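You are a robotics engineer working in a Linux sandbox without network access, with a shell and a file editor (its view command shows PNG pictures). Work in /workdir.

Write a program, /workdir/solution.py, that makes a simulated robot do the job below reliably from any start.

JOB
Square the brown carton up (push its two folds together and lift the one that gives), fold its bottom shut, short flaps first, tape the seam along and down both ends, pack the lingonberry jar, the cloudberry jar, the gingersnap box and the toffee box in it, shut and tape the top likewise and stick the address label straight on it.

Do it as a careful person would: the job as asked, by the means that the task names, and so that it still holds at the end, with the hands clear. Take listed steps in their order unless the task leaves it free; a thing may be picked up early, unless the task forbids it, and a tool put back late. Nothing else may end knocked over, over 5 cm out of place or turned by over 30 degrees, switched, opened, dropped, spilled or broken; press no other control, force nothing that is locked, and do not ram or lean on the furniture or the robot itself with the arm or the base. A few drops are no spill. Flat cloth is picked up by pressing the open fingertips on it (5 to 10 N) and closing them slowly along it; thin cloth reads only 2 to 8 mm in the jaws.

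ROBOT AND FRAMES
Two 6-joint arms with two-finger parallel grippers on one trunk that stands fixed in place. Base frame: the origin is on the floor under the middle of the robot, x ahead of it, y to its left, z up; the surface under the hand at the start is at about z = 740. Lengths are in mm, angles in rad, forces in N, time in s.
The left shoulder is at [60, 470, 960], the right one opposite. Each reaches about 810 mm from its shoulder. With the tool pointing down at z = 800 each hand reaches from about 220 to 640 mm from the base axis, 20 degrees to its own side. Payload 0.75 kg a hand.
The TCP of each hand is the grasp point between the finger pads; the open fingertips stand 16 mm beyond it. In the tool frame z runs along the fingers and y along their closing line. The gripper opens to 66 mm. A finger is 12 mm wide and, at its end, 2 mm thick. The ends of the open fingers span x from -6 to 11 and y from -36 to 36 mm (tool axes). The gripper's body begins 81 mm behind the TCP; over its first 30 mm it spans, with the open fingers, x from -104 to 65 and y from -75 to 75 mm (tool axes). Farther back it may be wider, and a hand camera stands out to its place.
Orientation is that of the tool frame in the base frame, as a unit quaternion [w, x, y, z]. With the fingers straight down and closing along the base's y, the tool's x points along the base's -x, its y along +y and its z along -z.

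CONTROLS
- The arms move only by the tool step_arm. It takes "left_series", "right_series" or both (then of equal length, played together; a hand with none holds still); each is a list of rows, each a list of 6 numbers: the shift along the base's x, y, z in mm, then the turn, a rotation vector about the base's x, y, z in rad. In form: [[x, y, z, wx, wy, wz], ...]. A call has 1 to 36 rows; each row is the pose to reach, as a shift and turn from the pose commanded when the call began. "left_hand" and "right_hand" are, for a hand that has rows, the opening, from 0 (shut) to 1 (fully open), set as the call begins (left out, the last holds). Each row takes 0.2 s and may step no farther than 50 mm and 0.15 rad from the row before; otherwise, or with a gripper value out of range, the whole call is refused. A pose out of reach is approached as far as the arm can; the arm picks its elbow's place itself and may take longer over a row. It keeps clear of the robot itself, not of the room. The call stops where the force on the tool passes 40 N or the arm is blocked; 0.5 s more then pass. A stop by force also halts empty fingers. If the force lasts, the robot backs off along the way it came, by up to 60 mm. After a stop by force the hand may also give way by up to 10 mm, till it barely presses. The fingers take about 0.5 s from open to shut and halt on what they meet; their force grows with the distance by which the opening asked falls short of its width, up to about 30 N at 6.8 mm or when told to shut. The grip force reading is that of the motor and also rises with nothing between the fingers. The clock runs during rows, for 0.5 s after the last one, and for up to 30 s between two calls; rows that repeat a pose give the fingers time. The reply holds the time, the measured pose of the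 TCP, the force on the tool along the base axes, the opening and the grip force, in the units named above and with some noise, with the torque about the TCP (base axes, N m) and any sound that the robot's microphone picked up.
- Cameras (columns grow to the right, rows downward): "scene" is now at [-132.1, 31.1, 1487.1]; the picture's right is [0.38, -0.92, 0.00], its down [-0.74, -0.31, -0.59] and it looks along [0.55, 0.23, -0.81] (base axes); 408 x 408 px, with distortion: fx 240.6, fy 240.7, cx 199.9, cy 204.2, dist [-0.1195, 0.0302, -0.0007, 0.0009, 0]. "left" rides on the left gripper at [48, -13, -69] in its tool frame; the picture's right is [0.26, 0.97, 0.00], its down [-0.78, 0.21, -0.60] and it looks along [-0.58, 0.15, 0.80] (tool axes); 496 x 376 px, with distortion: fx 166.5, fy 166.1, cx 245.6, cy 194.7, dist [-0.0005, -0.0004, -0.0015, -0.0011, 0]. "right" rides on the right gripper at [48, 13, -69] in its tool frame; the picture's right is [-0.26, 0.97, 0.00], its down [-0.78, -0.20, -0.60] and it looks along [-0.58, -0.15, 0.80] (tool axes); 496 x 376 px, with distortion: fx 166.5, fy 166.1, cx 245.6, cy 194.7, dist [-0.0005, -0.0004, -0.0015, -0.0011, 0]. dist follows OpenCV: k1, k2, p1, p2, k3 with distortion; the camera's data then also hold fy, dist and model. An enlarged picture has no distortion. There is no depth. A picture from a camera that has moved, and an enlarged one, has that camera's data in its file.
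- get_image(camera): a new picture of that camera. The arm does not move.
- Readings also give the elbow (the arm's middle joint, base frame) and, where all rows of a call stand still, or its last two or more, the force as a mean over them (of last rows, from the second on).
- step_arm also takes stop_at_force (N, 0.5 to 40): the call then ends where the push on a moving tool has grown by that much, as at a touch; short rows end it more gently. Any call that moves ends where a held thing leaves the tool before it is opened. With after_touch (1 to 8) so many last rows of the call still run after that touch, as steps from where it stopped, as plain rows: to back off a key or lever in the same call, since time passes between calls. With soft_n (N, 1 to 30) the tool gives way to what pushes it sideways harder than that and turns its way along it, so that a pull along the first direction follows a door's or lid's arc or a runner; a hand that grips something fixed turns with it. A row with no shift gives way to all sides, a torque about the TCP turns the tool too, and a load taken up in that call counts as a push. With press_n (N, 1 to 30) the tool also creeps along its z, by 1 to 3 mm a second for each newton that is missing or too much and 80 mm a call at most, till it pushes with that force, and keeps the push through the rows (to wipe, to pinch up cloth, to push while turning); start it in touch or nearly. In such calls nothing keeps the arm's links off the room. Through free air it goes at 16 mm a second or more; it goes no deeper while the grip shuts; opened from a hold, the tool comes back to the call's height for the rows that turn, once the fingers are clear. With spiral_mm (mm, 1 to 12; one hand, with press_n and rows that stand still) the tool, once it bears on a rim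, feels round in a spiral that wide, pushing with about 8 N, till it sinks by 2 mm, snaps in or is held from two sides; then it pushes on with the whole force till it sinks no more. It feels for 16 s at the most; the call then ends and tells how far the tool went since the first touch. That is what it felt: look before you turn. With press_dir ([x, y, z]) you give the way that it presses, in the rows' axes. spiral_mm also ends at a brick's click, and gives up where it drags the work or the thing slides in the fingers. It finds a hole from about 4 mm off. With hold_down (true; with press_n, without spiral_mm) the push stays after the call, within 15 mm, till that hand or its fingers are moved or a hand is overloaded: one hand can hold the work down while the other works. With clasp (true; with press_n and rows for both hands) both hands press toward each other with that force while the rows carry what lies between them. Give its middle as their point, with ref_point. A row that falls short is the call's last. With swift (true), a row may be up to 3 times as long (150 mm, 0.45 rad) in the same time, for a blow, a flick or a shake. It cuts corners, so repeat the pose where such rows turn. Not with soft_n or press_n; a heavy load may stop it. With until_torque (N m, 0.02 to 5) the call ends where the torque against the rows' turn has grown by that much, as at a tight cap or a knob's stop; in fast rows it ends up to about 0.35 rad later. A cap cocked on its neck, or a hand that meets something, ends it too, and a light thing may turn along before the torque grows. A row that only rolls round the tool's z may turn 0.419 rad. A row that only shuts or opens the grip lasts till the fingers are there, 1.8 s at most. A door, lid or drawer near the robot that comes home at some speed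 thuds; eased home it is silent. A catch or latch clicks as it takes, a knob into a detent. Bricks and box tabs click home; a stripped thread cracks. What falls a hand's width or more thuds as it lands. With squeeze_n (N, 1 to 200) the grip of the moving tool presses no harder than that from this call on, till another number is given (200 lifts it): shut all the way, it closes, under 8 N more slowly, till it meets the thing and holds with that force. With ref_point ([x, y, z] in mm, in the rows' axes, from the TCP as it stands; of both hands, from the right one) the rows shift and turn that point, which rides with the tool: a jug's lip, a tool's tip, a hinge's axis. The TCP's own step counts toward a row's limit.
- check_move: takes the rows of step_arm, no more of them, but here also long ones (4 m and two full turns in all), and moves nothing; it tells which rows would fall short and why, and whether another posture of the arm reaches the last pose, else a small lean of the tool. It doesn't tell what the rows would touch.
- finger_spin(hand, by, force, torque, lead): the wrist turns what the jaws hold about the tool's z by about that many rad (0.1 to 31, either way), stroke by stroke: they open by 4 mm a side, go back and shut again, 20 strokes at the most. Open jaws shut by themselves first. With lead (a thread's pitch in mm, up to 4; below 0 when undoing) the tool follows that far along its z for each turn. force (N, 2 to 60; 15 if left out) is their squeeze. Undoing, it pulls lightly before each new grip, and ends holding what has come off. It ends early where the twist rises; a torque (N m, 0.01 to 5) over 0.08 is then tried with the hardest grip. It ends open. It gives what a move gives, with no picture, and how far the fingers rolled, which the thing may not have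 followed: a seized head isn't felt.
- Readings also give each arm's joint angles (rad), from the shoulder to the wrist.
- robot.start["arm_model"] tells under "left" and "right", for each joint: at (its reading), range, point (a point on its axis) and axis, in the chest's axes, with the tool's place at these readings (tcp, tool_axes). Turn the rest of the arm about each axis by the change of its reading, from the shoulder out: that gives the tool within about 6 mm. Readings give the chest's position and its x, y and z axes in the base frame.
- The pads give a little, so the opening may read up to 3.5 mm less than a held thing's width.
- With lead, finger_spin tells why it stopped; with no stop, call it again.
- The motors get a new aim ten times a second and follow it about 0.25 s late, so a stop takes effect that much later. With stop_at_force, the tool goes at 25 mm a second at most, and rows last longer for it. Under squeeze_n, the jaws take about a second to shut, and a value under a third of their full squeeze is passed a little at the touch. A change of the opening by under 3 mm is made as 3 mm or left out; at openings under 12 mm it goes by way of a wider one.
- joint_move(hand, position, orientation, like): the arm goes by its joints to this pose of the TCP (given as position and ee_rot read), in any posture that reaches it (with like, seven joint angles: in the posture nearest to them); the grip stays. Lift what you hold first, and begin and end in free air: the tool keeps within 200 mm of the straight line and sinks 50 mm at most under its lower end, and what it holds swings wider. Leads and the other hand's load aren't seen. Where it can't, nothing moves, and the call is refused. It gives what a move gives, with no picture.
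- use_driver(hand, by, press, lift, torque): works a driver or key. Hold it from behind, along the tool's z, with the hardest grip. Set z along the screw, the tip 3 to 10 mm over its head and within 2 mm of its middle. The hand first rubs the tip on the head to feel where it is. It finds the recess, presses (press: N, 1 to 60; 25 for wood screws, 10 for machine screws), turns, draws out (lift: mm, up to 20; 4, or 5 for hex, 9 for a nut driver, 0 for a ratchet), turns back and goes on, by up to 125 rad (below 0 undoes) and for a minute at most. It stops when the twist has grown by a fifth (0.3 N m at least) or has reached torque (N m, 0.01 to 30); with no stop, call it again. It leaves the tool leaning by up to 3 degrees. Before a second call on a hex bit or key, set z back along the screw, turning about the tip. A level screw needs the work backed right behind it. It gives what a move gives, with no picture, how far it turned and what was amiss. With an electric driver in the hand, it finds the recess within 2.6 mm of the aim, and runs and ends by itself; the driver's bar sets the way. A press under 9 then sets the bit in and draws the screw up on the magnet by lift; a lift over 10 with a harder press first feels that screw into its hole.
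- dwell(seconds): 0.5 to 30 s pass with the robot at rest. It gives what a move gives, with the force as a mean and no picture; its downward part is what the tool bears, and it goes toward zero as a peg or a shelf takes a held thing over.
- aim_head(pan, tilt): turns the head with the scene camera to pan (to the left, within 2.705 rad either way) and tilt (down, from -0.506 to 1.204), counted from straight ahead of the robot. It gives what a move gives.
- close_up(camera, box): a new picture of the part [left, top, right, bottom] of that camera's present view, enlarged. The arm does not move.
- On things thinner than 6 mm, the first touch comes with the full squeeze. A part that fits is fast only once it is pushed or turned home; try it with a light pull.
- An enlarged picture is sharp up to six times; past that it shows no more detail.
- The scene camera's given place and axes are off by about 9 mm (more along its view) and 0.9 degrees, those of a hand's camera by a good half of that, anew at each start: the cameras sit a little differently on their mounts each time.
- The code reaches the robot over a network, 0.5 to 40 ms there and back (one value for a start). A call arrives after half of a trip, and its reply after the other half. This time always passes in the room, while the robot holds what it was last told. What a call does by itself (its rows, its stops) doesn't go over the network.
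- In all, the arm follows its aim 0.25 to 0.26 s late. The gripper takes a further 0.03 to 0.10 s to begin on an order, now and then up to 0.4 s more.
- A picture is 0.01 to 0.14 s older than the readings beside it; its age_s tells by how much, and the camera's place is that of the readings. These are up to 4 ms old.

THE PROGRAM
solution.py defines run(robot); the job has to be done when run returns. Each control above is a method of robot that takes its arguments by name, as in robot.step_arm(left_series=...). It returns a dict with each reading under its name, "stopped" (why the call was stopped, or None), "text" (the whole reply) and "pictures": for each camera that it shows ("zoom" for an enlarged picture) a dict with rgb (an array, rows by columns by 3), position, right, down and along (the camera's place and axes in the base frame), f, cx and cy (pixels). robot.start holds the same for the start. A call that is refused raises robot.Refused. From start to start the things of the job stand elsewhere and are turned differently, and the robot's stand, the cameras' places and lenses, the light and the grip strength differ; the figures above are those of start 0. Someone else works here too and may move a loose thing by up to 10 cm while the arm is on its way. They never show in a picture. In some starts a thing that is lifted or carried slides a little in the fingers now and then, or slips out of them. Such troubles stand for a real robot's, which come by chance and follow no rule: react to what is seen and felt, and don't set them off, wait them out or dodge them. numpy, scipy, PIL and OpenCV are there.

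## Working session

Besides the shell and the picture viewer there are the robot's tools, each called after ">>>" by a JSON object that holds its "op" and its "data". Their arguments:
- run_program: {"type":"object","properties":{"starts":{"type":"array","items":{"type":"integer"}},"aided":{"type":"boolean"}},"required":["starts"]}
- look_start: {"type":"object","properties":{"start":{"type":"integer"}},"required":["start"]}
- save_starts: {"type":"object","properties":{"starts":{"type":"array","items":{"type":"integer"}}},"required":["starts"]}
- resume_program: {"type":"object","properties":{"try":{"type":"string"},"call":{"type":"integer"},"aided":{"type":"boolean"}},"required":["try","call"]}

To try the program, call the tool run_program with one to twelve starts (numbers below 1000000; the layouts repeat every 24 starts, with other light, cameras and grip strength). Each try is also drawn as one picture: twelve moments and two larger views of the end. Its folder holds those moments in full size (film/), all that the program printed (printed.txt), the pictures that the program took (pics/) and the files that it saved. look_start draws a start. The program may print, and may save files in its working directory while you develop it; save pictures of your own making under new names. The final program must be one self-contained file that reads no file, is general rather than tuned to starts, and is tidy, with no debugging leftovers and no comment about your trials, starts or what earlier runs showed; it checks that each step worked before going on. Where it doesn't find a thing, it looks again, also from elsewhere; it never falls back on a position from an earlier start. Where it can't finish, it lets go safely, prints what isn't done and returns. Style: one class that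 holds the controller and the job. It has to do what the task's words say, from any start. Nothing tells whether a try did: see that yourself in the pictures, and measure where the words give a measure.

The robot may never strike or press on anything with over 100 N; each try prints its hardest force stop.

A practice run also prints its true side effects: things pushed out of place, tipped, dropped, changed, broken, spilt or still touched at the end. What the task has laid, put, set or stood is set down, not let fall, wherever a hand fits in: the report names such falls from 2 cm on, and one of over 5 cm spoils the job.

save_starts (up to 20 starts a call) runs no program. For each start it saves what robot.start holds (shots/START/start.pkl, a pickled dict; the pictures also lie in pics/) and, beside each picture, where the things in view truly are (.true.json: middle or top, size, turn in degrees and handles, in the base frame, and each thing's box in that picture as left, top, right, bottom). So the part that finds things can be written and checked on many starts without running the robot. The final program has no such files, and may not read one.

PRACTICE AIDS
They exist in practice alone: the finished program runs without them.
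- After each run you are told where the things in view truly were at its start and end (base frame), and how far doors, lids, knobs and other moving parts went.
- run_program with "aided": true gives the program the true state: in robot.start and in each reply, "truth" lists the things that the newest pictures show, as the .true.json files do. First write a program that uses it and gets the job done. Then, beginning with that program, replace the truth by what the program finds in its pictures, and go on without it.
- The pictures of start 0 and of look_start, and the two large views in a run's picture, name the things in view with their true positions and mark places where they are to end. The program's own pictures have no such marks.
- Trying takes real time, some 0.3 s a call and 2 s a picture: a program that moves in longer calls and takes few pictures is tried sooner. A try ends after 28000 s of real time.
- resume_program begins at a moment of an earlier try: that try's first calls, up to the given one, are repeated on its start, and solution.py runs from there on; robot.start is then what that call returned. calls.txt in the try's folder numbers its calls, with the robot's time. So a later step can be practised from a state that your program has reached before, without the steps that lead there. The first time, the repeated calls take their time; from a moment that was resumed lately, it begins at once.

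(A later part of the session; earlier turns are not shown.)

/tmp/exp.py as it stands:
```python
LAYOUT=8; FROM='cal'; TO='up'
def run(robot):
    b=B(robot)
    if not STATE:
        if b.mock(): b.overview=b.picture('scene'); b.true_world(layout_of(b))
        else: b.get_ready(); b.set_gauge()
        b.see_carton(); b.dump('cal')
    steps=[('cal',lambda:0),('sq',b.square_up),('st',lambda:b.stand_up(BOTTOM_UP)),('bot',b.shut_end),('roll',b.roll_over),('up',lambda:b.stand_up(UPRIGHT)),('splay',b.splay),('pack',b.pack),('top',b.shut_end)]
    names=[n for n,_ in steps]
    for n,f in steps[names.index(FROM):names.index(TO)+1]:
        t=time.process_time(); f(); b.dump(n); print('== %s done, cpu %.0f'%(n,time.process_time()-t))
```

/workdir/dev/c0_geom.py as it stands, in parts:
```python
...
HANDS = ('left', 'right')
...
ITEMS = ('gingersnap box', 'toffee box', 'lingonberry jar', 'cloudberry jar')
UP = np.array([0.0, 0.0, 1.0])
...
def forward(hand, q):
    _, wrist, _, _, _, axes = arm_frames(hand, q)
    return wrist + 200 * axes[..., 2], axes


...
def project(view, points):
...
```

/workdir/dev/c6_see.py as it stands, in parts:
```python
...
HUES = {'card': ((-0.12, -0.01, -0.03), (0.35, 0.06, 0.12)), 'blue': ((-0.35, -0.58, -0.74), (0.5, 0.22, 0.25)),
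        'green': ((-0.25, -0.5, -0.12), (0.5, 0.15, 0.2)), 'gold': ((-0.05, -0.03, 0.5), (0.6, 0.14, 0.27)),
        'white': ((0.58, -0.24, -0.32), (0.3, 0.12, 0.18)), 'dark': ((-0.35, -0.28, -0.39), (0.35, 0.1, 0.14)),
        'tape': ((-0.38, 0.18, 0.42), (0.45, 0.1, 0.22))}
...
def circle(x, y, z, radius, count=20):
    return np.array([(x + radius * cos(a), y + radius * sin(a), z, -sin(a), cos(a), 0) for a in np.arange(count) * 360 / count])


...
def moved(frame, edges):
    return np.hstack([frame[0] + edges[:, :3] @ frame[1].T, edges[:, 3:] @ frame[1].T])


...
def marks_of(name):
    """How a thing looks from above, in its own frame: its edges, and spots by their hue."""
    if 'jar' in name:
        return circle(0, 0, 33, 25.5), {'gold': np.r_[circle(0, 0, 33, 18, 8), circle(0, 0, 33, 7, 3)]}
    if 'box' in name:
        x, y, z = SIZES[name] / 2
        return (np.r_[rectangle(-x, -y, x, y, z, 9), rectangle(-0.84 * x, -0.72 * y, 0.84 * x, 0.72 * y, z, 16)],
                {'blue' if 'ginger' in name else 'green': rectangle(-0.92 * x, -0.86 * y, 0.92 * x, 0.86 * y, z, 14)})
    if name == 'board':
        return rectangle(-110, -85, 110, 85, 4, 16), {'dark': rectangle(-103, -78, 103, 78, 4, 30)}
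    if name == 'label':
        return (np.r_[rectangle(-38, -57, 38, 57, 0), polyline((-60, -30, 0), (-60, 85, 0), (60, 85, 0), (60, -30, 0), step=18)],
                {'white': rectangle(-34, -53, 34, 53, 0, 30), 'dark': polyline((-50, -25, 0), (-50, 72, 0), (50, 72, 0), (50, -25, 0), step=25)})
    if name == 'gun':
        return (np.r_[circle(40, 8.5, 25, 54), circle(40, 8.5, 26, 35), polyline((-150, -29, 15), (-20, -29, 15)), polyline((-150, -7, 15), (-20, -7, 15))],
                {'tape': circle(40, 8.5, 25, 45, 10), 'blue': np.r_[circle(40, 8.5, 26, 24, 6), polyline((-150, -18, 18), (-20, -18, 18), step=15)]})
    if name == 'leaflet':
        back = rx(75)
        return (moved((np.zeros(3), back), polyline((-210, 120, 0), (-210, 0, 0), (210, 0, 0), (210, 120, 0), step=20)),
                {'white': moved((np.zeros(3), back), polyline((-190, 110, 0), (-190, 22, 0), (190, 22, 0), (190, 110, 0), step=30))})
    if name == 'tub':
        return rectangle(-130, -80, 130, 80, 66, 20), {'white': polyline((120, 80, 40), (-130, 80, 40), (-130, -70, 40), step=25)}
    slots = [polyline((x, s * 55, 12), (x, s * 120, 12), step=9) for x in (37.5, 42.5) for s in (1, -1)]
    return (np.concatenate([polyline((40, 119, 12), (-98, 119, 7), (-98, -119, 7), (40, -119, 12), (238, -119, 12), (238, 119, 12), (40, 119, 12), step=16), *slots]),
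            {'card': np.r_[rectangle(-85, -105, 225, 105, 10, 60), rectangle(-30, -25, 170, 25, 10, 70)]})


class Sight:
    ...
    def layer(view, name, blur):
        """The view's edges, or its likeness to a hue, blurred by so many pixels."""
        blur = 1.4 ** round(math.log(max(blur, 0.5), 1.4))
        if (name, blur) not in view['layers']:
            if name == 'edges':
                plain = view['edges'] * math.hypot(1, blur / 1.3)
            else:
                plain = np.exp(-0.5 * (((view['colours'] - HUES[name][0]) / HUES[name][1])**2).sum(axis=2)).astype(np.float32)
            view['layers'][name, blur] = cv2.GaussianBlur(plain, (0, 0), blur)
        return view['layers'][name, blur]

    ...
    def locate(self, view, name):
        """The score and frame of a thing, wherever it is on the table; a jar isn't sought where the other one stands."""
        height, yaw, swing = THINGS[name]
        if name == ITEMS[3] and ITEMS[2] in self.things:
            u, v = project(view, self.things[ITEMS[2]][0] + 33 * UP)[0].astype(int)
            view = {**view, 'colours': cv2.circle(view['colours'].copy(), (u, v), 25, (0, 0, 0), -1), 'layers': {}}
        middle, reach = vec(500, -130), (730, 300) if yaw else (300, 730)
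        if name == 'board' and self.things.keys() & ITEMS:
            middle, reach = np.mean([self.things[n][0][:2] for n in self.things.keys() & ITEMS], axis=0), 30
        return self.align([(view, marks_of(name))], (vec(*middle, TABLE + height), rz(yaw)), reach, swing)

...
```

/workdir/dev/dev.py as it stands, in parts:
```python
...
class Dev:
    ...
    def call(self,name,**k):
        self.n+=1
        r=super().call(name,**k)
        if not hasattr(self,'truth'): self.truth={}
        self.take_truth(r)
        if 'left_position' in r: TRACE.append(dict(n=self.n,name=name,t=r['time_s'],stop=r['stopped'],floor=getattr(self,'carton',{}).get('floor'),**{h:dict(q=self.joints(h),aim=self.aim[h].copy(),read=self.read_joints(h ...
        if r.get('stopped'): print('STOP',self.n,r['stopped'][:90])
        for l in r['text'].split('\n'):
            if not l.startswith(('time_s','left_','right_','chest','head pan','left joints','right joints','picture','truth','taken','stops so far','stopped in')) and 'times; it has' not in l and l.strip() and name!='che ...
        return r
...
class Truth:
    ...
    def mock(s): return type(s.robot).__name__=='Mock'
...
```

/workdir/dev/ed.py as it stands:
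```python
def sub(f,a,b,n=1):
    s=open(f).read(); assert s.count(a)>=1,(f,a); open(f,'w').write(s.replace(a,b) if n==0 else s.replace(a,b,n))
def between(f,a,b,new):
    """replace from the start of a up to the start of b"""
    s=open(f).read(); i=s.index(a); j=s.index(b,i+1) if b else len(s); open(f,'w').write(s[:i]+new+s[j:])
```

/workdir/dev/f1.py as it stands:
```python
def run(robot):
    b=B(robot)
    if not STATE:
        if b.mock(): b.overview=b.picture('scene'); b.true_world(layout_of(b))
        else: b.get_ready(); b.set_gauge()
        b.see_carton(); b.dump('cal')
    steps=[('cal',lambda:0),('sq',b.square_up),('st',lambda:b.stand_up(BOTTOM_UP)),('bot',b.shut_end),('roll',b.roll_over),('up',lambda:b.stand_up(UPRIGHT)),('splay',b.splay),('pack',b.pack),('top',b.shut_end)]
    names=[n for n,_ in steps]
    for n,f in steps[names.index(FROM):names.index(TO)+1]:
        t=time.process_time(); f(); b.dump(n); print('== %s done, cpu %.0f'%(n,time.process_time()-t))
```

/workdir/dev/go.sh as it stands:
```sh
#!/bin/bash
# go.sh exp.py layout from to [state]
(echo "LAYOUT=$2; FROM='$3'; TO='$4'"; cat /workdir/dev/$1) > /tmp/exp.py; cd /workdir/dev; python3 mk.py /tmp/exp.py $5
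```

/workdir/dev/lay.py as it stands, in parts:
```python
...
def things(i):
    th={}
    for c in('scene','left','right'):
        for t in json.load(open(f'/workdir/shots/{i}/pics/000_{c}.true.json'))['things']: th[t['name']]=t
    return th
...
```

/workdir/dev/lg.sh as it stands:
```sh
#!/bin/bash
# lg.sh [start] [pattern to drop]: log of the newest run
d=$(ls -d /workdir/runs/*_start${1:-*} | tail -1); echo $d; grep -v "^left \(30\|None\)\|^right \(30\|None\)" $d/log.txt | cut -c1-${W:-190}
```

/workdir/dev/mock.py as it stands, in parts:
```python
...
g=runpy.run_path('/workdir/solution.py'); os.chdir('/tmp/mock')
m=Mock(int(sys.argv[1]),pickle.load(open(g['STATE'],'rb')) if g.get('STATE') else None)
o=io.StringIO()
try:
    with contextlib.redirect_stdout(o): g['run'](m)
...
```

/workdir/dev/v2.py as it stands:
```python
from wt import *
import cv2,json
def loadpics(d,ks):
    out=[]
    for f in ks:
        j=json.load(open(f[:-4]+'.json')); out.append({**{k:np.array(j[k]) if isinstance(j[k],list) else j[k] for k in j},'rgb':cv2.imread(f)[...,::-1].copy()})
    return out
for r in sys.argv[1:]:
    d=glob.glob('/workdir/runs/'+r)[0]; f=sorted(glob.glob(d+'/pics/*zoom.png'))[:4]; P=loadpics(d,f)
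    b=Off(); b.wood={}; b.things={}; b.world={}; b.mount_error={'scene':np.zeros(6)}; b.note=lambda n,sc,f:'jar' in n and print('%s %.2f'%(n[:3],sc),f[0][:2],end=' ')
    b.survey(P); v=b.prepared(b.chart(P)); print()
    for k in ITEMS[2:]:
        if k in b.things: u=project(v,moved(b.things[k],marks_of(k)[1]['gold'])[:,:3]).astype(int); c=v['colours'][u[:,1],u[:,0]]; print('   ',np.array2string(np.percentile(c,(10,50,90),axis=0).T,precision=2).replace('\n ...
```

```bash
cd /workdir/dev && python3 - <<'E'
from ed import *
sub('mock.py',"        return r\n","        for h in HANDS: r[h+'_ft_force']=[0,0,min(20,5*max(0,766-forward(h,s.q[h])[0][2]))]\n        return r\n")
sub('dev.py',"and name!='check_move'","and name!='check_move' and not self.mock()")
sub('c6_see.py',"'gold': ((-0.05, -0.03, 0.5), (0.6, 0.14, 0.27)),","'gold': ((-0.15, 0.03, 0.57), (0.6, 0.1, 0.25), (0.2, -0.17, 0.2), (0.3, 0.08, 0.25)),")
sub('c6_see.py',"plain = np.exp(-0.5 * (((view['colours'] - HUES[name][0]) / HUES[name][1])**2).sum(axis=2)).astype(np.float32)",
"plain = np.max([np.exp(-0.5 * (((view['colours'] - middle) / spread)**2).sum(axis=2))\n                                for middle, spread in np.reshape(np.float32(HUES[name]), (-1, 2, 3))], axis=0)")
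sub('c6_see.py',"""        if name == 'board' and self.things.keys() & ITEMS:
            middle, reach = np.mean([self.things[n][0][:2] for n in self.things.keys() & ITEMS], axis=0), 30
""","""        if name in ITEMS[2:] + ('board',) and self.things.keys() & ITEMS:
            middle, reach = np.mean([self.things[n][0][:2] for n in self.things.keys() & ITEMS], axis=0), 30 if name == 'board' else 230
""")
sub('v2.py',"for r in sys.argv[1:]:","ims=[]\nfor r in sys.argv[1:]:")
open('v2.py','a').write('''    for k in ITEMS[2:]:
        u=project(v,b.things[k][0]+33*UP)[0].astype(int); im=cv2.resize(v['rgb'][u[1]-30:u[1]+30,u[0]-30:u[0]+30],None,fx=3,fy=3,interpolation=cv2.INTER_CUBIC)
        for p in project(v,moved(b.things[k],marks_of(k)[0])[:,:3]): cv2.circle(im,tuple(((p-u+30.5)*3).astype(int)),1,(0,0,255),-1)
        ims.append(im)
cv2.imwrite('/workdir/pics/m.png',np.hstack(ims)[...,::-1])
''')
E
python3 v2.py 062_start121 062_start122 063_start125 | grep lin; ./go.sh f1.py 8 cal up && OMP_NUM_THREADS=1 python3 mock.py 8
```

```text
lin 0.68 [303.5 196.5] clo 0.57 [264.9 298.1] 
lin 0.63 [366.8 281. ] clo 0.60 [361.2 174.1] 
lin 0.65 [409.8 325.8] clo 0.63 [419.4 216.8] 
 mock ok, 365 sMOCK unreachable right [ 493.5   16.5 1182. ]
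MOCK unreachable right [ 591.8 -494.3 1011.9]
```

View /workdir/pics/m.png

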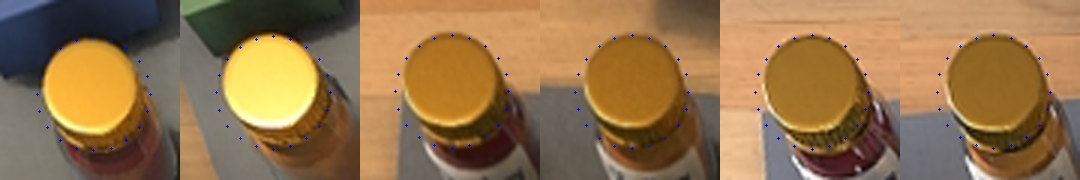

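```bash
cd /workdir/dev && python3 - <<'E'
from ed import *
sub('mock.py',"o=io.StringIO()","o=io.StringIO()\nfor k in('SAG','RUB','RUB_LOADED','GIVE'): setattr(g['B'],k,np.zeros(6))")
sub('c6_see.py',"return circle(0, 0, 33, 25.5), {'gold': np.r_[circle(0, 0, 33, 18, 8), circle(0, 0, 33, 7, 3)]}","return circle(0, 0, 33, 21.7), {'gold': np.r_[circle(0, 0, 33, 16, 8), circle(0, 0, 33, 6, 3)]}")
E
python3 v2.py 062_start121 062_start122 063_start125 | grep lin; ./go.sh f1.py 8 cal up && OMP_NUM_THREADS=1 python3 mock.py 8
```

```text
lin 0.90 [307.4 198.2] clo 0.79 [269.9 299.3] 
lin 0.87 [372.5 281.4] clo 0.86 [366.2 173.8] 
lin 0.87 [414.2 325.5] clo 0.85 [423.4 215.7] 
 mock ok, 345 s
```

>>> {"op": "run_program", "data": {"starts": [125,127], "aided": true}}

```text
start 125: the program ran to its end; ended at 225 s after 133 calls; force stops 1, the hardest at 50 N; side effects: parcel gun is still touched; picture: runs/066_start125/film.png
truly, at the start (base frame, mm): brown carton middle [440.0, -160.0, 742.0], turned -99.0 degrees; lingonberry jar middle [428.0, 331.0, 781.0], turned -86.0 degrees; brown carton inside top [396.0, -153.0, 813.0], turned -99.0 degrees; cloudberry jar middle [435.0, 221.0, 781.0], turned -86.0 degrees; gingersnap box middle [342.0, 325.0, 768.0], turned -86.0 degrees; toffee box middle [349.0, 215.0, 765.0], turned -86.0 degrees; address label middle [534.0, 130.0, 815.0], turned -90.0 degrees; brown carton left bottom flap middle [363.0, -117.0, 748.0], turned to 0.0 degrees (shut 90.0, open 0.0); brown carton front bottom flap middle [355.0, -147.0, 742.0], turned to 0.0 degrees (shut 90.0, open 0.0); brown carton left wall middle [445.0, -130.0, 748.0], turned to 2.0 degrees (shut 90.0, open 0.0); preserve board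 middle [390.0, 273.0, 744.0], turned -86.0 degrees; brown carton left top flap middle [526.0, -142.0, 748.0], turned to 0.0 degrees (shut 90.0, open 0.0); brown carton back bottom flap middle [334.0, -285.0, 751.0], turned to 0.0 degrees (shut 90.0, open 0.0); brown carton front top flap middle [526.0, -173.0, 742.0], turned to 0.0 degrees (shut 90.0, open 0.0); brown carton back wall middle [419.0, -298.0, 751.0], turned to 178.0 degrees (shut 90.0, open 0.0); label feeder middle [560.0, 130.0, 777.0], turned -90.0 degrees
truly, at the end (base frame, mm): brown carton middle [273.0, -133.0, 861.0], turned -58.0 degrees; lingonberry jar middle [428.0, 331.0, 781.0], turned -86.0 degrees; brown carton inside top [334.0, -95.0, 906.0], turned -58.0 degrees; cloudberry jar middle [435.0, 221.0, 781.0], turned -86.0 degrees; gingersnap box middle [342.0, 325.0, 768.0], turned -86.0 degrees; toffee box middle [349.0, 215.0, 765.0], turned -86.0 degrees; address label middle [534.0, 130.0, 815.0], turned -90.0 degrees; blue tape gun middle [601.0, -270.0, 1118.0], turned 98.0 degrees; parcel leaflet middle [760.0, -170.0, 873.0], turned -90.0 degrees; brown carton right bottom flap middle [368.0, -151.0, 905.0], turned to 96.0 degrees (shut 90.0, open 0.0); brown carton back bottom flap middle [372.0, -70.0, 936.0], turned to 47.6 degrees (shut 90.0, open 0.0); brown carton front bottom flap middle [294.0, -120.0, 937.0], turned to 44.8 degrees (shut 90.0, open 0.0); brown carton back wall middle [394.0, -56.0, 861.0], turned to 89.5 degrees (shut 90.0, open 0.0); preserve board middle [390.0, 273.0, 744.0], turned -86.0 degrees
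truly, parts that move: brown carton left bottom flap turns from 90 (shut) to 0 (open) degrees: 0 at the start, 0 to 148.6 on the way, 88.5 at the end; brown carton front bottom flap turns from 90 (shut) to 0 (open) degrees: 0 at the start, -1.5 to 80 on the way, 44.8 at the end; brown carton left wall turns from 90 (shut) to 0 (open) degrees: 2 at the start, 2 to 135.1 on the way, 90.5 at the end; brown carton left top flap turns from 90 (shut) to 0 (open) degrees: 0 at the start, 0 to 0 on the way, 0 at the end; brown carton back bottom flap turns from 90 (shut) to 0 (open) degrees: 0 at the start, -1.5 to 84.5 on the way, 47.6 at the end; brown carton front top flap turns from 90 (shut) to 0 (open) degrees: 0 at the start, 0 to 0.3 on the way, 0 at the end; brown carton back wall turns from 90 (shut) to 0 (open) degrees: 178 at the start, 45 to 178 on the way, 89.5 at the end; brown carton back top flap turns from 90 (shut) to 0 (open) degrees: 0 at the start, 0 to 1.7 on the way, 1.7 at the end
EXC Failed('the right arm did not get where it was sent') [('run', 1980), ('run', 2006), ('shut_end', 1531), ('tape', 1499), ('travel', 796)]

start 127: the program ran to its end; ended at 174 s after 102 calls; force stops 1, the hardest at 40 N; side effects: none; picture: runs/066_start127/film.png
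truly, at the start (base frame, mm): brown carton middle [352.0, -208.0, 742.0], turned -103.0 degrees; lingonberry jar middle [360.0, 133.0, 781.0], turned -94.0 degrees; brown carton inside top [309.0, -198.0, 813.0], turned -103.0 degrees; cloudberry jar middle [352.0, 23.0, 781.0], turned -94.0 degrees; gingersnap box middle [273.0, 139.0, 768.0], turned -94.0 degrees; toffee box middle [265.0, 29.0, 765.0], turned -94.0 degrees; address label middle [467.0, 62.0, 815.0], turned -88.0 degrees; preserve board middle [314.0, 81.0, 744.0], turned -94.0 degrees; label feeder middle [493.0, 63.0, 777.0], turned -88.0 degrees; brown carton left bottom flap middle [278.0, -161.0, 748.0], turned to 0.0 degrees (shut 90.0, open 0.0); brown carton left wall middle [359.0, -179.0, 748.0], turned to 2.0 degrees (shut 90.0, open 0.0); brown carton front bottom flap middle [268.0, -189.0, 742.0], turned to 0.0 degrees (shut 90.0, open 0.0); brown carton left top flap middle [439.0, -196.0, 748.0], turned to 0.0 degrees (shut 90.0, open 0.0); brown carton front top flap middle [437.0, -227.0, 742.0], turned to 0.0 degrees (shut 90.0, open 0.0); brown carton back bottom flap middle [238.0, -326.0, 751.0], turned to 0.0 degrees (shut 90.0, open 0.0); brown carton back wall middle [322.0, -344.0, 751.0], turned to 178.0 degrees (shut 90.0, open 0.0)
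truly, at the end (base frame, mm): brown carton middle [397.0, -140.0, 743.0], turned -68.0 degrees; lingonberry jar middle [360.0, 133.0, 781.0], turned -94.0 degrees; brown carton inside top [357.0, -158.0, 815.0], turned -68.0 degrees; cloudberry jar middle [352.0, 23.0, 781.0], turned -94.0 degrees; gingersnap box middle [273.0, 139.0, 768.0], turned -94.0 degrees; toffee box middle [265.0, 29.0, 765.0], turned -94.0 degrees; address label middle [467.0, 62.0, 815.0], turned -88.0 degrees; blue tape gun middle [380.0, -584.0, 769.0], turned 9.0 degrees; brown carton back bottom flap middle [347.0, -246.0, 863.0], turned to 0.0 degrees (shut 90.0, open 0.0); brown carton right bottom flap middle [374.0, -302.0, 800.0], turned to 0.0 degrees (shut 90.0, open 0.0); brown carton back wall middle [427.0, -214.0, 863.0], turned to 123.6 degrees (shut 90.0, open 0.0); brown carton right wall middle [450.0, -271.0, 800.0], turned to 56.4 degrees (shut 90.0, open 0.0)
truly, parts that move: brown carton left bottom flap turns from 90 (shut) to 0 (open) degrees: 0 at the start, 0 to 0.9 on the way, 0.9 at the end; brown carton left wall turns from 90 (shut) to 0 (open) degrees: 2 at the start, 2 to 134.5 on the way, 56.4 at the end; brown carton front bottom flap turns from 90 (shut) to 0 (open) degrees: 0 at the start, 0 to 0.6 on the way, 0.6 at the end; brown carton left top flap turns from 90 (shut) to 0 (open) degrees: 0 at the start, 0 to 0.3 on the way, 0.3 at the end; brown carton front top flap turns from 90 (shut) to 0 (open) degrees: 0 at the start, 0 to 0.1 on the way, 0.1 at the end; brown carton back bottom flap turns from 90 (shut) to 0 (open) degrees: 0 at the start, 0 to 0 on the way, 0 at the end; brown carton back wall turns from 90 (shut) to 0 (open) degrees: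 178 at the start, 45.5 to 178 on the way, 123.6 at the end; brown carton back top flap turns from 90 (shut) to 0 (open) degrees: 0 at the start, 0 to 0 on the way, 0 at the end
EXC Failed('the right arm finds no free way') [('carry', 1357), ('begin', 1239), ('travel', 789), ('free_way', 1845), ('free_way', 717)]
```

```bash
cd /workdir/dev && for s in 125 127; do W=200 ./lg.sh $s | grep -v "^saved\|^ties\|^    lag \|^/work\|^missing\|^gauge\|^46 "; done
```

```text
== cal done, cpu 0
squaring place 14 [ 436.6 -163.7  740. ] -99.6 45
square the carton up {'left': (-25, 62, 20), 'right': (-25, 55, 38)} 18
   level 3.8 -0.4
   level [-114.4    7.6] [253.1   6.3] 367.5 F -6 0 2.0 fold z 9
   11 [-105.1    7.1] [235.1   8.3] 340.2 F -18 10 2.0 fold z 9
   20 [-109.5    6. ] [230.8  11.4] 340.5 F -19 14 2.0 fold z 12
   29 [-114.3    6. ] [225.5  14.7] 340.0 F -19 21 2.1 fold z 16
   38 [-119.6    6.6] [219.9  17.8] 340.1 F -21 26 2.1 fold z 19
   dwell [-122.6    6.2] [217.   20.9] 340.3 F -21 25 2.1 fold z 22
   up [-104.5   12.4] [208.1  81.7] 320.3 F 7 3 30.8 fold z 110
82 upright 98s ([439.2, -209.7, 742.0], np.float64(-100.6), 0) baBF=0 baW=92 frBF=0 leBF=0 leTF=0 leW=87 riBF=0 riTF=0 riW=87
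85 over 104s ([448.0, -233.8, 770.0], np.float64(-101.6), 17) baBF=0 baW=45 frBF=0 leBF=0 leTF=0 leW=135 riBF=0 riTF=0 riW=135
STOP 89 stopped in row 5 (right hand): the force on the tool passed its limit at 50 N (the reading
92 121s carton [ 436.  -233.7] -99 tilt 0 lean 85.5 [0. 0. 0. 0.]
== sq done, cpu 1
working place 15 [ 340. -100.  740.] -55.0
carry the carton 8 6
104 149s carton [339.9 -98.9] -55 tilt 90 lean 83.6 [ 0.4 -0.   1.   0.5]
== st done, cpu 2
fold the short flaps {'left': (0,), 'right': (0,)} 40
113 172s carton [336.3 -96.8] -55 tilt 90 lean 88.7 [-1.4 96.1 -1.5 88.5]
fold the long flaps {'left': (-1, -12, 50), 'right': (1, -12, 50)} 11
122 195s carton [330.8 -97.2] -59 tilt 90 lean 90.5 [44.8 96.  47.6 88.5]
123 gun [423.2, -513.6, 769.0] 4.4 0
take the tape gun (0, -1) 19
tape the right end (-45, (-12, 0, 0, 45)) 27
  >> 133 right hand out of reach, approached as far as the arm can: row 7 (row 7: the arm can't take that pose from this posture; short by 4.0 mm and 0.035 rad)
EXC Failed('the right arm did not get where it was sent') [('run', 1980), ('run', 2006), ('shut_end', 1531), ('tape', 1499), ('travel', 796)]
== cal done, cpu 0
squaring place 3 [ 417.8 -189.2  740. ] -80.0 45
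drag the carton {'left': (-40, 45, 25), 'right': (160, 70, 0)} 6
   level 5.6 -0.7

56  l p [ 409.4 -156.2  772.3] lag [-0.9  9.9 -0.7] rot [ 2.6  0.7 -0.6] F [-4.  8. 12.] w 66.1 0.1
56  r p [ 445.6 -340.8  771.2] lag [-0.6 -2.  -2.9] rot [0.2 0.4 0.3] F [-14.  -2.   8.] w 66.1 0.1
60 114s carton [ 359.7 -185.2] -69 tilt 0 lean 2.0 [0. 0. 0. 0.]
square the carton up {'left': (0, 66, 38), 'right': (25, 62, 0)} 12
   level 2.7 -0.4
   level [-114.5    8.1] [253.6   7.6] 369.2 F 3 6 2.0 fold z 9
   11 [-102.8    7.2] [241.9  13. ] 345.8 F -27 13 2.0 fold z 13
   20 [-102.3    7.9] [240.2  20.7] 344.1 F -24 22 7.8 fold z 28
   29 [-102.1    8.4] [239.1  25.3] 342.9 F -22 27 9.7 fold z 35
   up [-97.4   8.4] [219.   88.1] 327.7 F -4 6 38.2 fold z 124
92 upright 148s ([387.2, -225.6, 745.0], np.float64(-60.7), 2) baBF=0 baTF=0 baW=88 frBF=0 frTF=0 leBF=0 leTF=0 leW=91 riBF=0
STOP 93 stopped in row 29 (left hand): the force on the tool passed its limit at 40 N (the reading
95 over 155s ([415.9, -248.0, 763.0], np.float64(-51.7), 13) baBF=0 baTF=0 baW=45 leBF=0 leTF=0 leW=134 riBF=0 riTF=0 riW=134
102 174s carton [ 397.3 -142.7] -69 tilt 1 lean 56.4 [0. 0. 0. 0.]
== sq done, cpu 36
working place 17 [ 400. -160.  740.] -75.0
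carry the carton 1 15
EXC Failed('the right arm finds no free way') [('carry', 1357), ('begin', 1239), ('travel', 789), ('free_way', 1845), ('free_way', 717)]
```

```bash
cd /workdir/dev; ls -la; wc -l c*.py dev.py f1.py mock.py; cat go.sh; cat f1.py
```

```text
total 14724
drwxr-xr-x 3 agent agent    4096 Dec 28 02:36 .
drwxr-xr-x 8 agent agent    4096 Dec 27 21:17 ..
-rw-r--r-- 1 agent agent  189666 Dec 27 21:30 007_start20.pkl
-rw-r--r-- 1 agent agent  160902 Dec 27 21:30 007_start8.pkl
-rw-r--r-- 1 agent agent    2709 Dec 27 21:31 a.txt
-rw-r--r-- 1 agent agent    2719 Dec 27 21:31 b.txt
-rw-r--r-- 1 agent agent    9989 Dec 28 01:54 c0_geom.py
-rw-r--r-- 1 agent agent    9689 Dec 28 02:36 c1_motion.py
-rw-r--r-- 1 agent agent    9534 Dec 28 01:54 c2_cal.py
-rw-r--r-- 1 agent agent   11746 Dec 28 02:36 c3_plan.py
-rw-r--r-- 1 agent agent   24100 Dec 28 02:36 c4_shape.py
-rw-r--r-- 1 agent agent   18551 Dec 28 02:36 c5_job.py
-rw-r--r-- 1 agent agent   13475 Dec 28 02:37 c6_see.py
-rw-r--r-- 1 agent agent    3372 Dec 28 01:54 cal.py
-rw-r--r-- 1 agent agent 1017244 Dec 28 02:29 cal125.pkl
-rw-r--r-- 1 agent agent 2515692 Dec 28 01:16 cal8.pkl
-rw-r--r-- 1 agent agent   13711 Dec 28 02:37 dev.py
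-rw-r--r-- 1 agent agent  504921 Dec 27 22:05 drag16.pkl
-rw-r--r-- 1 agent agent 2515663 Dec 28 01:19 drag55.pkl
-rw-r--r-- 1 agent agent    1338 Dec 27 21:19 e1.py
-rw-r--r-- 1 agent agent    1643 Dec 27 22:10 e10.py
-rw-r--r-- 1 agent agent    1769 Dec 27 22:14 e11.py
-rw-r--r-- 1 agent agent     747 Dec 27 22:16 e12.py
-rw-r--r-- 1 agent agent    1274 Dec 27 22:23 e13.py
-rw-r--r-- 1 agent agent    1478 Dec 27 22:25 e14.py
-rw-r--r-- 1 agent agent    1322 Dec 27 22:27 e15.py
-rw-r--r-- 1 agent agent    1482 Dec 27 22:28 e16.py
-rw-r--r-- 1 agent agent    1084 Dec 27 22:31 e17.py
-rw-r--r-- 1 agent agent    1207 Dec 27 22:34 e18.py
-rw-r--r-- 1 agent agent    2596 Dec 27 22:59 e19.py
-rw-r--r-- 1 agent agent    1376 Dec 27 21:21 e2.py
-rw-r--r-- 1 agent agent    1190 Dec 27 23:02 e20.py
-rw-r--r-- 1 agent agent    1278 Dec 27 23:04 e21.py
-rw-r--r-- 1 agent agent    1555 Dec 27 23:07 e22.py
-rw-r--r-- 1 agent agent    2399 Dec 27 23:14 e23.py
-rw-r--r-- 1 agent agent    1242 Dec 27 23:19 e24.py
-rw-r--r-- 1 agent agent     770 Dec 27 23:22 e25.py
-rw-r--r-- 1 agent agent    1934 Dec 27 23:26 e26.py
-rw-r--r-- 1 agent agent    1285 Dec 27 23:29 e27.py
-rw-r--r-- 1 agent agent    1830 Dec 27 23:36 e28.py
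-rw-r--r-- 1 agent agent     978 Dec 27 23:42 e29.py
-rw-r--r-- 1 agent agent    1108 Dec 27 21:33 e3.py
-rw-r--r-- 1 agent agent    1596 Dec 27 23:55 e30.py
-rw-r--r-- 1 agent agent    1949 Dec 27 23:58 e31.py
-rw-r--r-- 1 agent agent     386 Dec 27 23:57 e32.py
-rw-r--r-- 1 agent agent     652 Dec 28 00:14 e33.py
-rw-r--r-- 1 agent agent    2859 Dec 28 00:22 e34.py
-rw-r--r-- 1 agent agent    1128 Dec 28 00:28 e35.py
-rw-r--r-- 1 agent agent     423 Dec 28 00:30 e36.py
-rw-r--r-- 1 agent agent     551 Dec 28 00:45 e37.py
-rw-r--r-- 1 agent agent     899 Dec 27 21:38 e4.py
-rw-r--r-- 1 agent agent    1713 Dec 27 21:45 e5.py
-rw-r--r-- 1 agent agent    1663 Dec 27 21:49 e7.py
-rw-r--r-- 1 agent agent     968 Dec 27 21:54 e8.py
-rw-r--r-- 1 agent agent    2085 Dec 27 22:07 e9.py
-rw-r--r-- 1 agent agent     323 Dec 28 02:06 ed.py
-rw-r--r-- 1 agent agent     613 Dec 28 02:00 f1.py
-rw-r--r-- 1 agent agent    1415 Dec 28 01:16 f2.py
-rw-r--r-- 1 agent agent    1868 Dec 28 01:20 f3.py
-rw-r--r-- 1 agent agent    1491 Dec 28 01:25 f4.py
-rw-r--r-- 1 agent agent    1191 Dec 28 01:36 f5.py
-rw-r--r-- 1 agent agent     791 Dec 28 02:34 f6.py
-rw-r--r-- 1 agent agent    2993 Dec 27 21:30 fit.py
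-rw-r--r-- 1 agent agent  512487 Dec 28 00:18 folded49.pkl
-rw-r--r-- 1 agent agent     768 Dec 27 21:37 fr.py
-rwxr-xr-x 1 agent agent     171 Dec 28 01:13 go.sh
-rw-r--r-- 1 agent agent  505374 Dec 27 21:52 grip13.pkl
-rw-r--r-- 1 agent agent  505932 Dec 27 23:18 hold36.pkl
-rw-r--r-- 1 agent agent  506106 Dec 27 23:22 hover37.pkl
-rw-r--r-- 1 agent agent    1731 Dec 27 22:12 lay.py
-rwxr-xr-x 1 agent agent     210 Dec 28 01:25 lg.sh
-rw-r--r-- 1 agent agent    5872 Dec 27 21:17 lib.py
-rw-r--r-- 1 agent agent  518595 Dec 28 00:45 mid52.pkl
-rwxr-xr-x 1 agent agent     973 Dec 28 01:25 mk.py
-rwxr-xr-x 1 agent agent     100 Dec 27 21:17 mk.sh
-rwxr-xr-x 1 agent agent    2936 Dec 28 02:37 mock.py
-rw-r--r-- 1 agent agent    1265 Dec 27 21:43 mont.py
drwxr-xr-x 2 agent agent    4096 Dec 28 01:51 old
-rw-r--r-- 1 agent agent     475 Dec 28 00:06 p1.py
-rw-r--r-- 1 agent agent     703 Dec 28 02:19 p10.py
-rw-r--r-- 1 agent agent     517 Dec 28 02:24 p11.py
-rw-r--r-- 1 agent agent     652 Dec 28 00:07 p2.py
-rw-r--r-- 1 agent agent    1255 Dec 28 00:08 p3.py
-rw-r--r-- 1 agent agent    1123 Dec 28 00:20 p4.py
-rw-r--r-- 1 agent agent     780 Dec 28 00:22 p5.py
-rw-r--r-- 1 agent agent    1987 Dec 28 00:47 p6.py
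-rw-r--r-- 1 agent agent     805 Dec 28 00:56 p7.py
-rw-r--r-- 1 agent agent     708 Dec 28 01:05 p8.py
-rw-r--r-- 1 agent agent    1037 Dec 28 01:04 p9.py
-rw-r--r-- 1 agent agent     884 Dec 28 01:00 plot.py
-rw-r--r-- 1 agent agent  506854 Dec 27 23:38 pre41.pkl
-rw-r--r-- 1 agent agent  514906 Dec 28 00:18 ready49.pkl
-rw-r--r-- 1 agent agent  505906 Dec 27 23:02 sf32.pkl
-rw-r--r-- 1 agent agent  505940 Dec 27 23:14 sf35.pkl
-rwxr-xr-x 1 agent agent     133 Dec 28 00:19 sn.sh
-rw-r--r-- 1 agent agent  505806 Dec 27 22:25 sq24.pkl
-rw-r--r-- 1 agent agent    1121 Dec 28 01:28 st.py
-rw-r--r-- 1 agent agent    1051 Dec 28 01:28 st2.py
-rw-r--r-- 1 agent agent    2302 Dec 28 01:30 st3.py
-rw-r--r-- 1 agent agent  505825 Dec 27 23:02 st32.pkl
-rw-r--r-- 1 agent agent    2509 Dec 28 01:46 st4.py
-rw-r--r-- 1 agent agent    3484 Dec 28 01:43 st5.py
-rw-r--r-- 1 agent agent    3344 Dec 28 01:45 st6.py
-rw-r--r-- 1 agent agent    2517 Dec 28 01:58 st7.py
-rw-r--r-- 1 agent agent    1398 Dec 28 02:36 st8.py
-rw-r--r-- 1 agent agent     741 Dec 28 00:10 sv.py
-rw-r--r-- 1 agent agent     867 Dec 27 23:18 t1.py
-rw-r--r-- 1 agent agent     756 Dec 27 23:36 t2.py
-rw-r--r-- 1 agent agent     662 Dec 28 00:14 t3.py
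-rw-r--r-- 1 agent agent     635 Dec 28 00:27 t4.py
-rw-r--r-- 1 agent agent  505302 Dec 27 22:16 t80.pkl
-rw-r--r-- 1 agent agent  506145 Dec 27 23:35 taped40.pkl
-rw-r--r-- 1 agent agent     832 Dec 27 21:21 tools.py
-rw-r--r-- 1 agent agent  506106 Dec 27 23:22 top37.pkl
-rw-r--r-- 1 agent agent    1722 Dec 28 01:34 tp.py
-rw-r--r-- 1 agent agent     810 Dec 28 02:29 tr.py
-rw-r--r-- 1 agent agent    1006 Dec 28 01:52 v1.py
-rw-r--r-- 1 agent agent    1258 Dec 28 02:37 v2.py
-rw-r--r-- 1 agent agent  505965 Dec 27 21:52 vert13.pkl
-rw-r--r-- 1 agent agent    3361 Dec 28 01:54 wt.py
-rw-r--r-- 1 agent agent    2940 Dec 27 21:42 xv.py
   267 c0_geom.py
   196 c1_motion.py
   148 c2_cal.py
   199 c3_plan.py
   407 c4_shape.py
   378 c5_job.py
   222 c6_see.py
    60 cal.py
   167 dev.py
    10 f1.py
    51 mock.py
  2105 total
#!/bin/bash
# go.sh exp.py layout from to [state]
(echo "LAYOUT=$2; FROM='$3'; TO='$4'"; cat /workdir/dev/$1) > /tmp/exp.py; cd /workdir/dev; python3 mk.py /tmp/exp.py $5
def run(robot):
    b=B(robot)
    if not STATE:
        if b.mock(): b.overview=b.picture('scene'); b.true_world(layout_of(b))
        else: b.get_ready(); b.set_gauge()
        b.see_carton(); b.dump('cal')
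    steps=[('cal',lambda:0),('sq',b.square_up),('st',lambda:b.stand_up(BOTTOM_UP)),('bot',b.shut_end),('roll',b.roll_over),('up',lambda:b.stand_up(UPRIGHT)),('splay',b.splay),('pack',b.pack),('top',b.shut_end)]
    names=[n for n,_ in steps]
    for n,f in steps[names.index(FROM):names.index(TO)+1]:
        t=time.process_time(); f(); b.dump(n); print('== %s done, cpu %.0f'%(n,time.process_time()-t))
```

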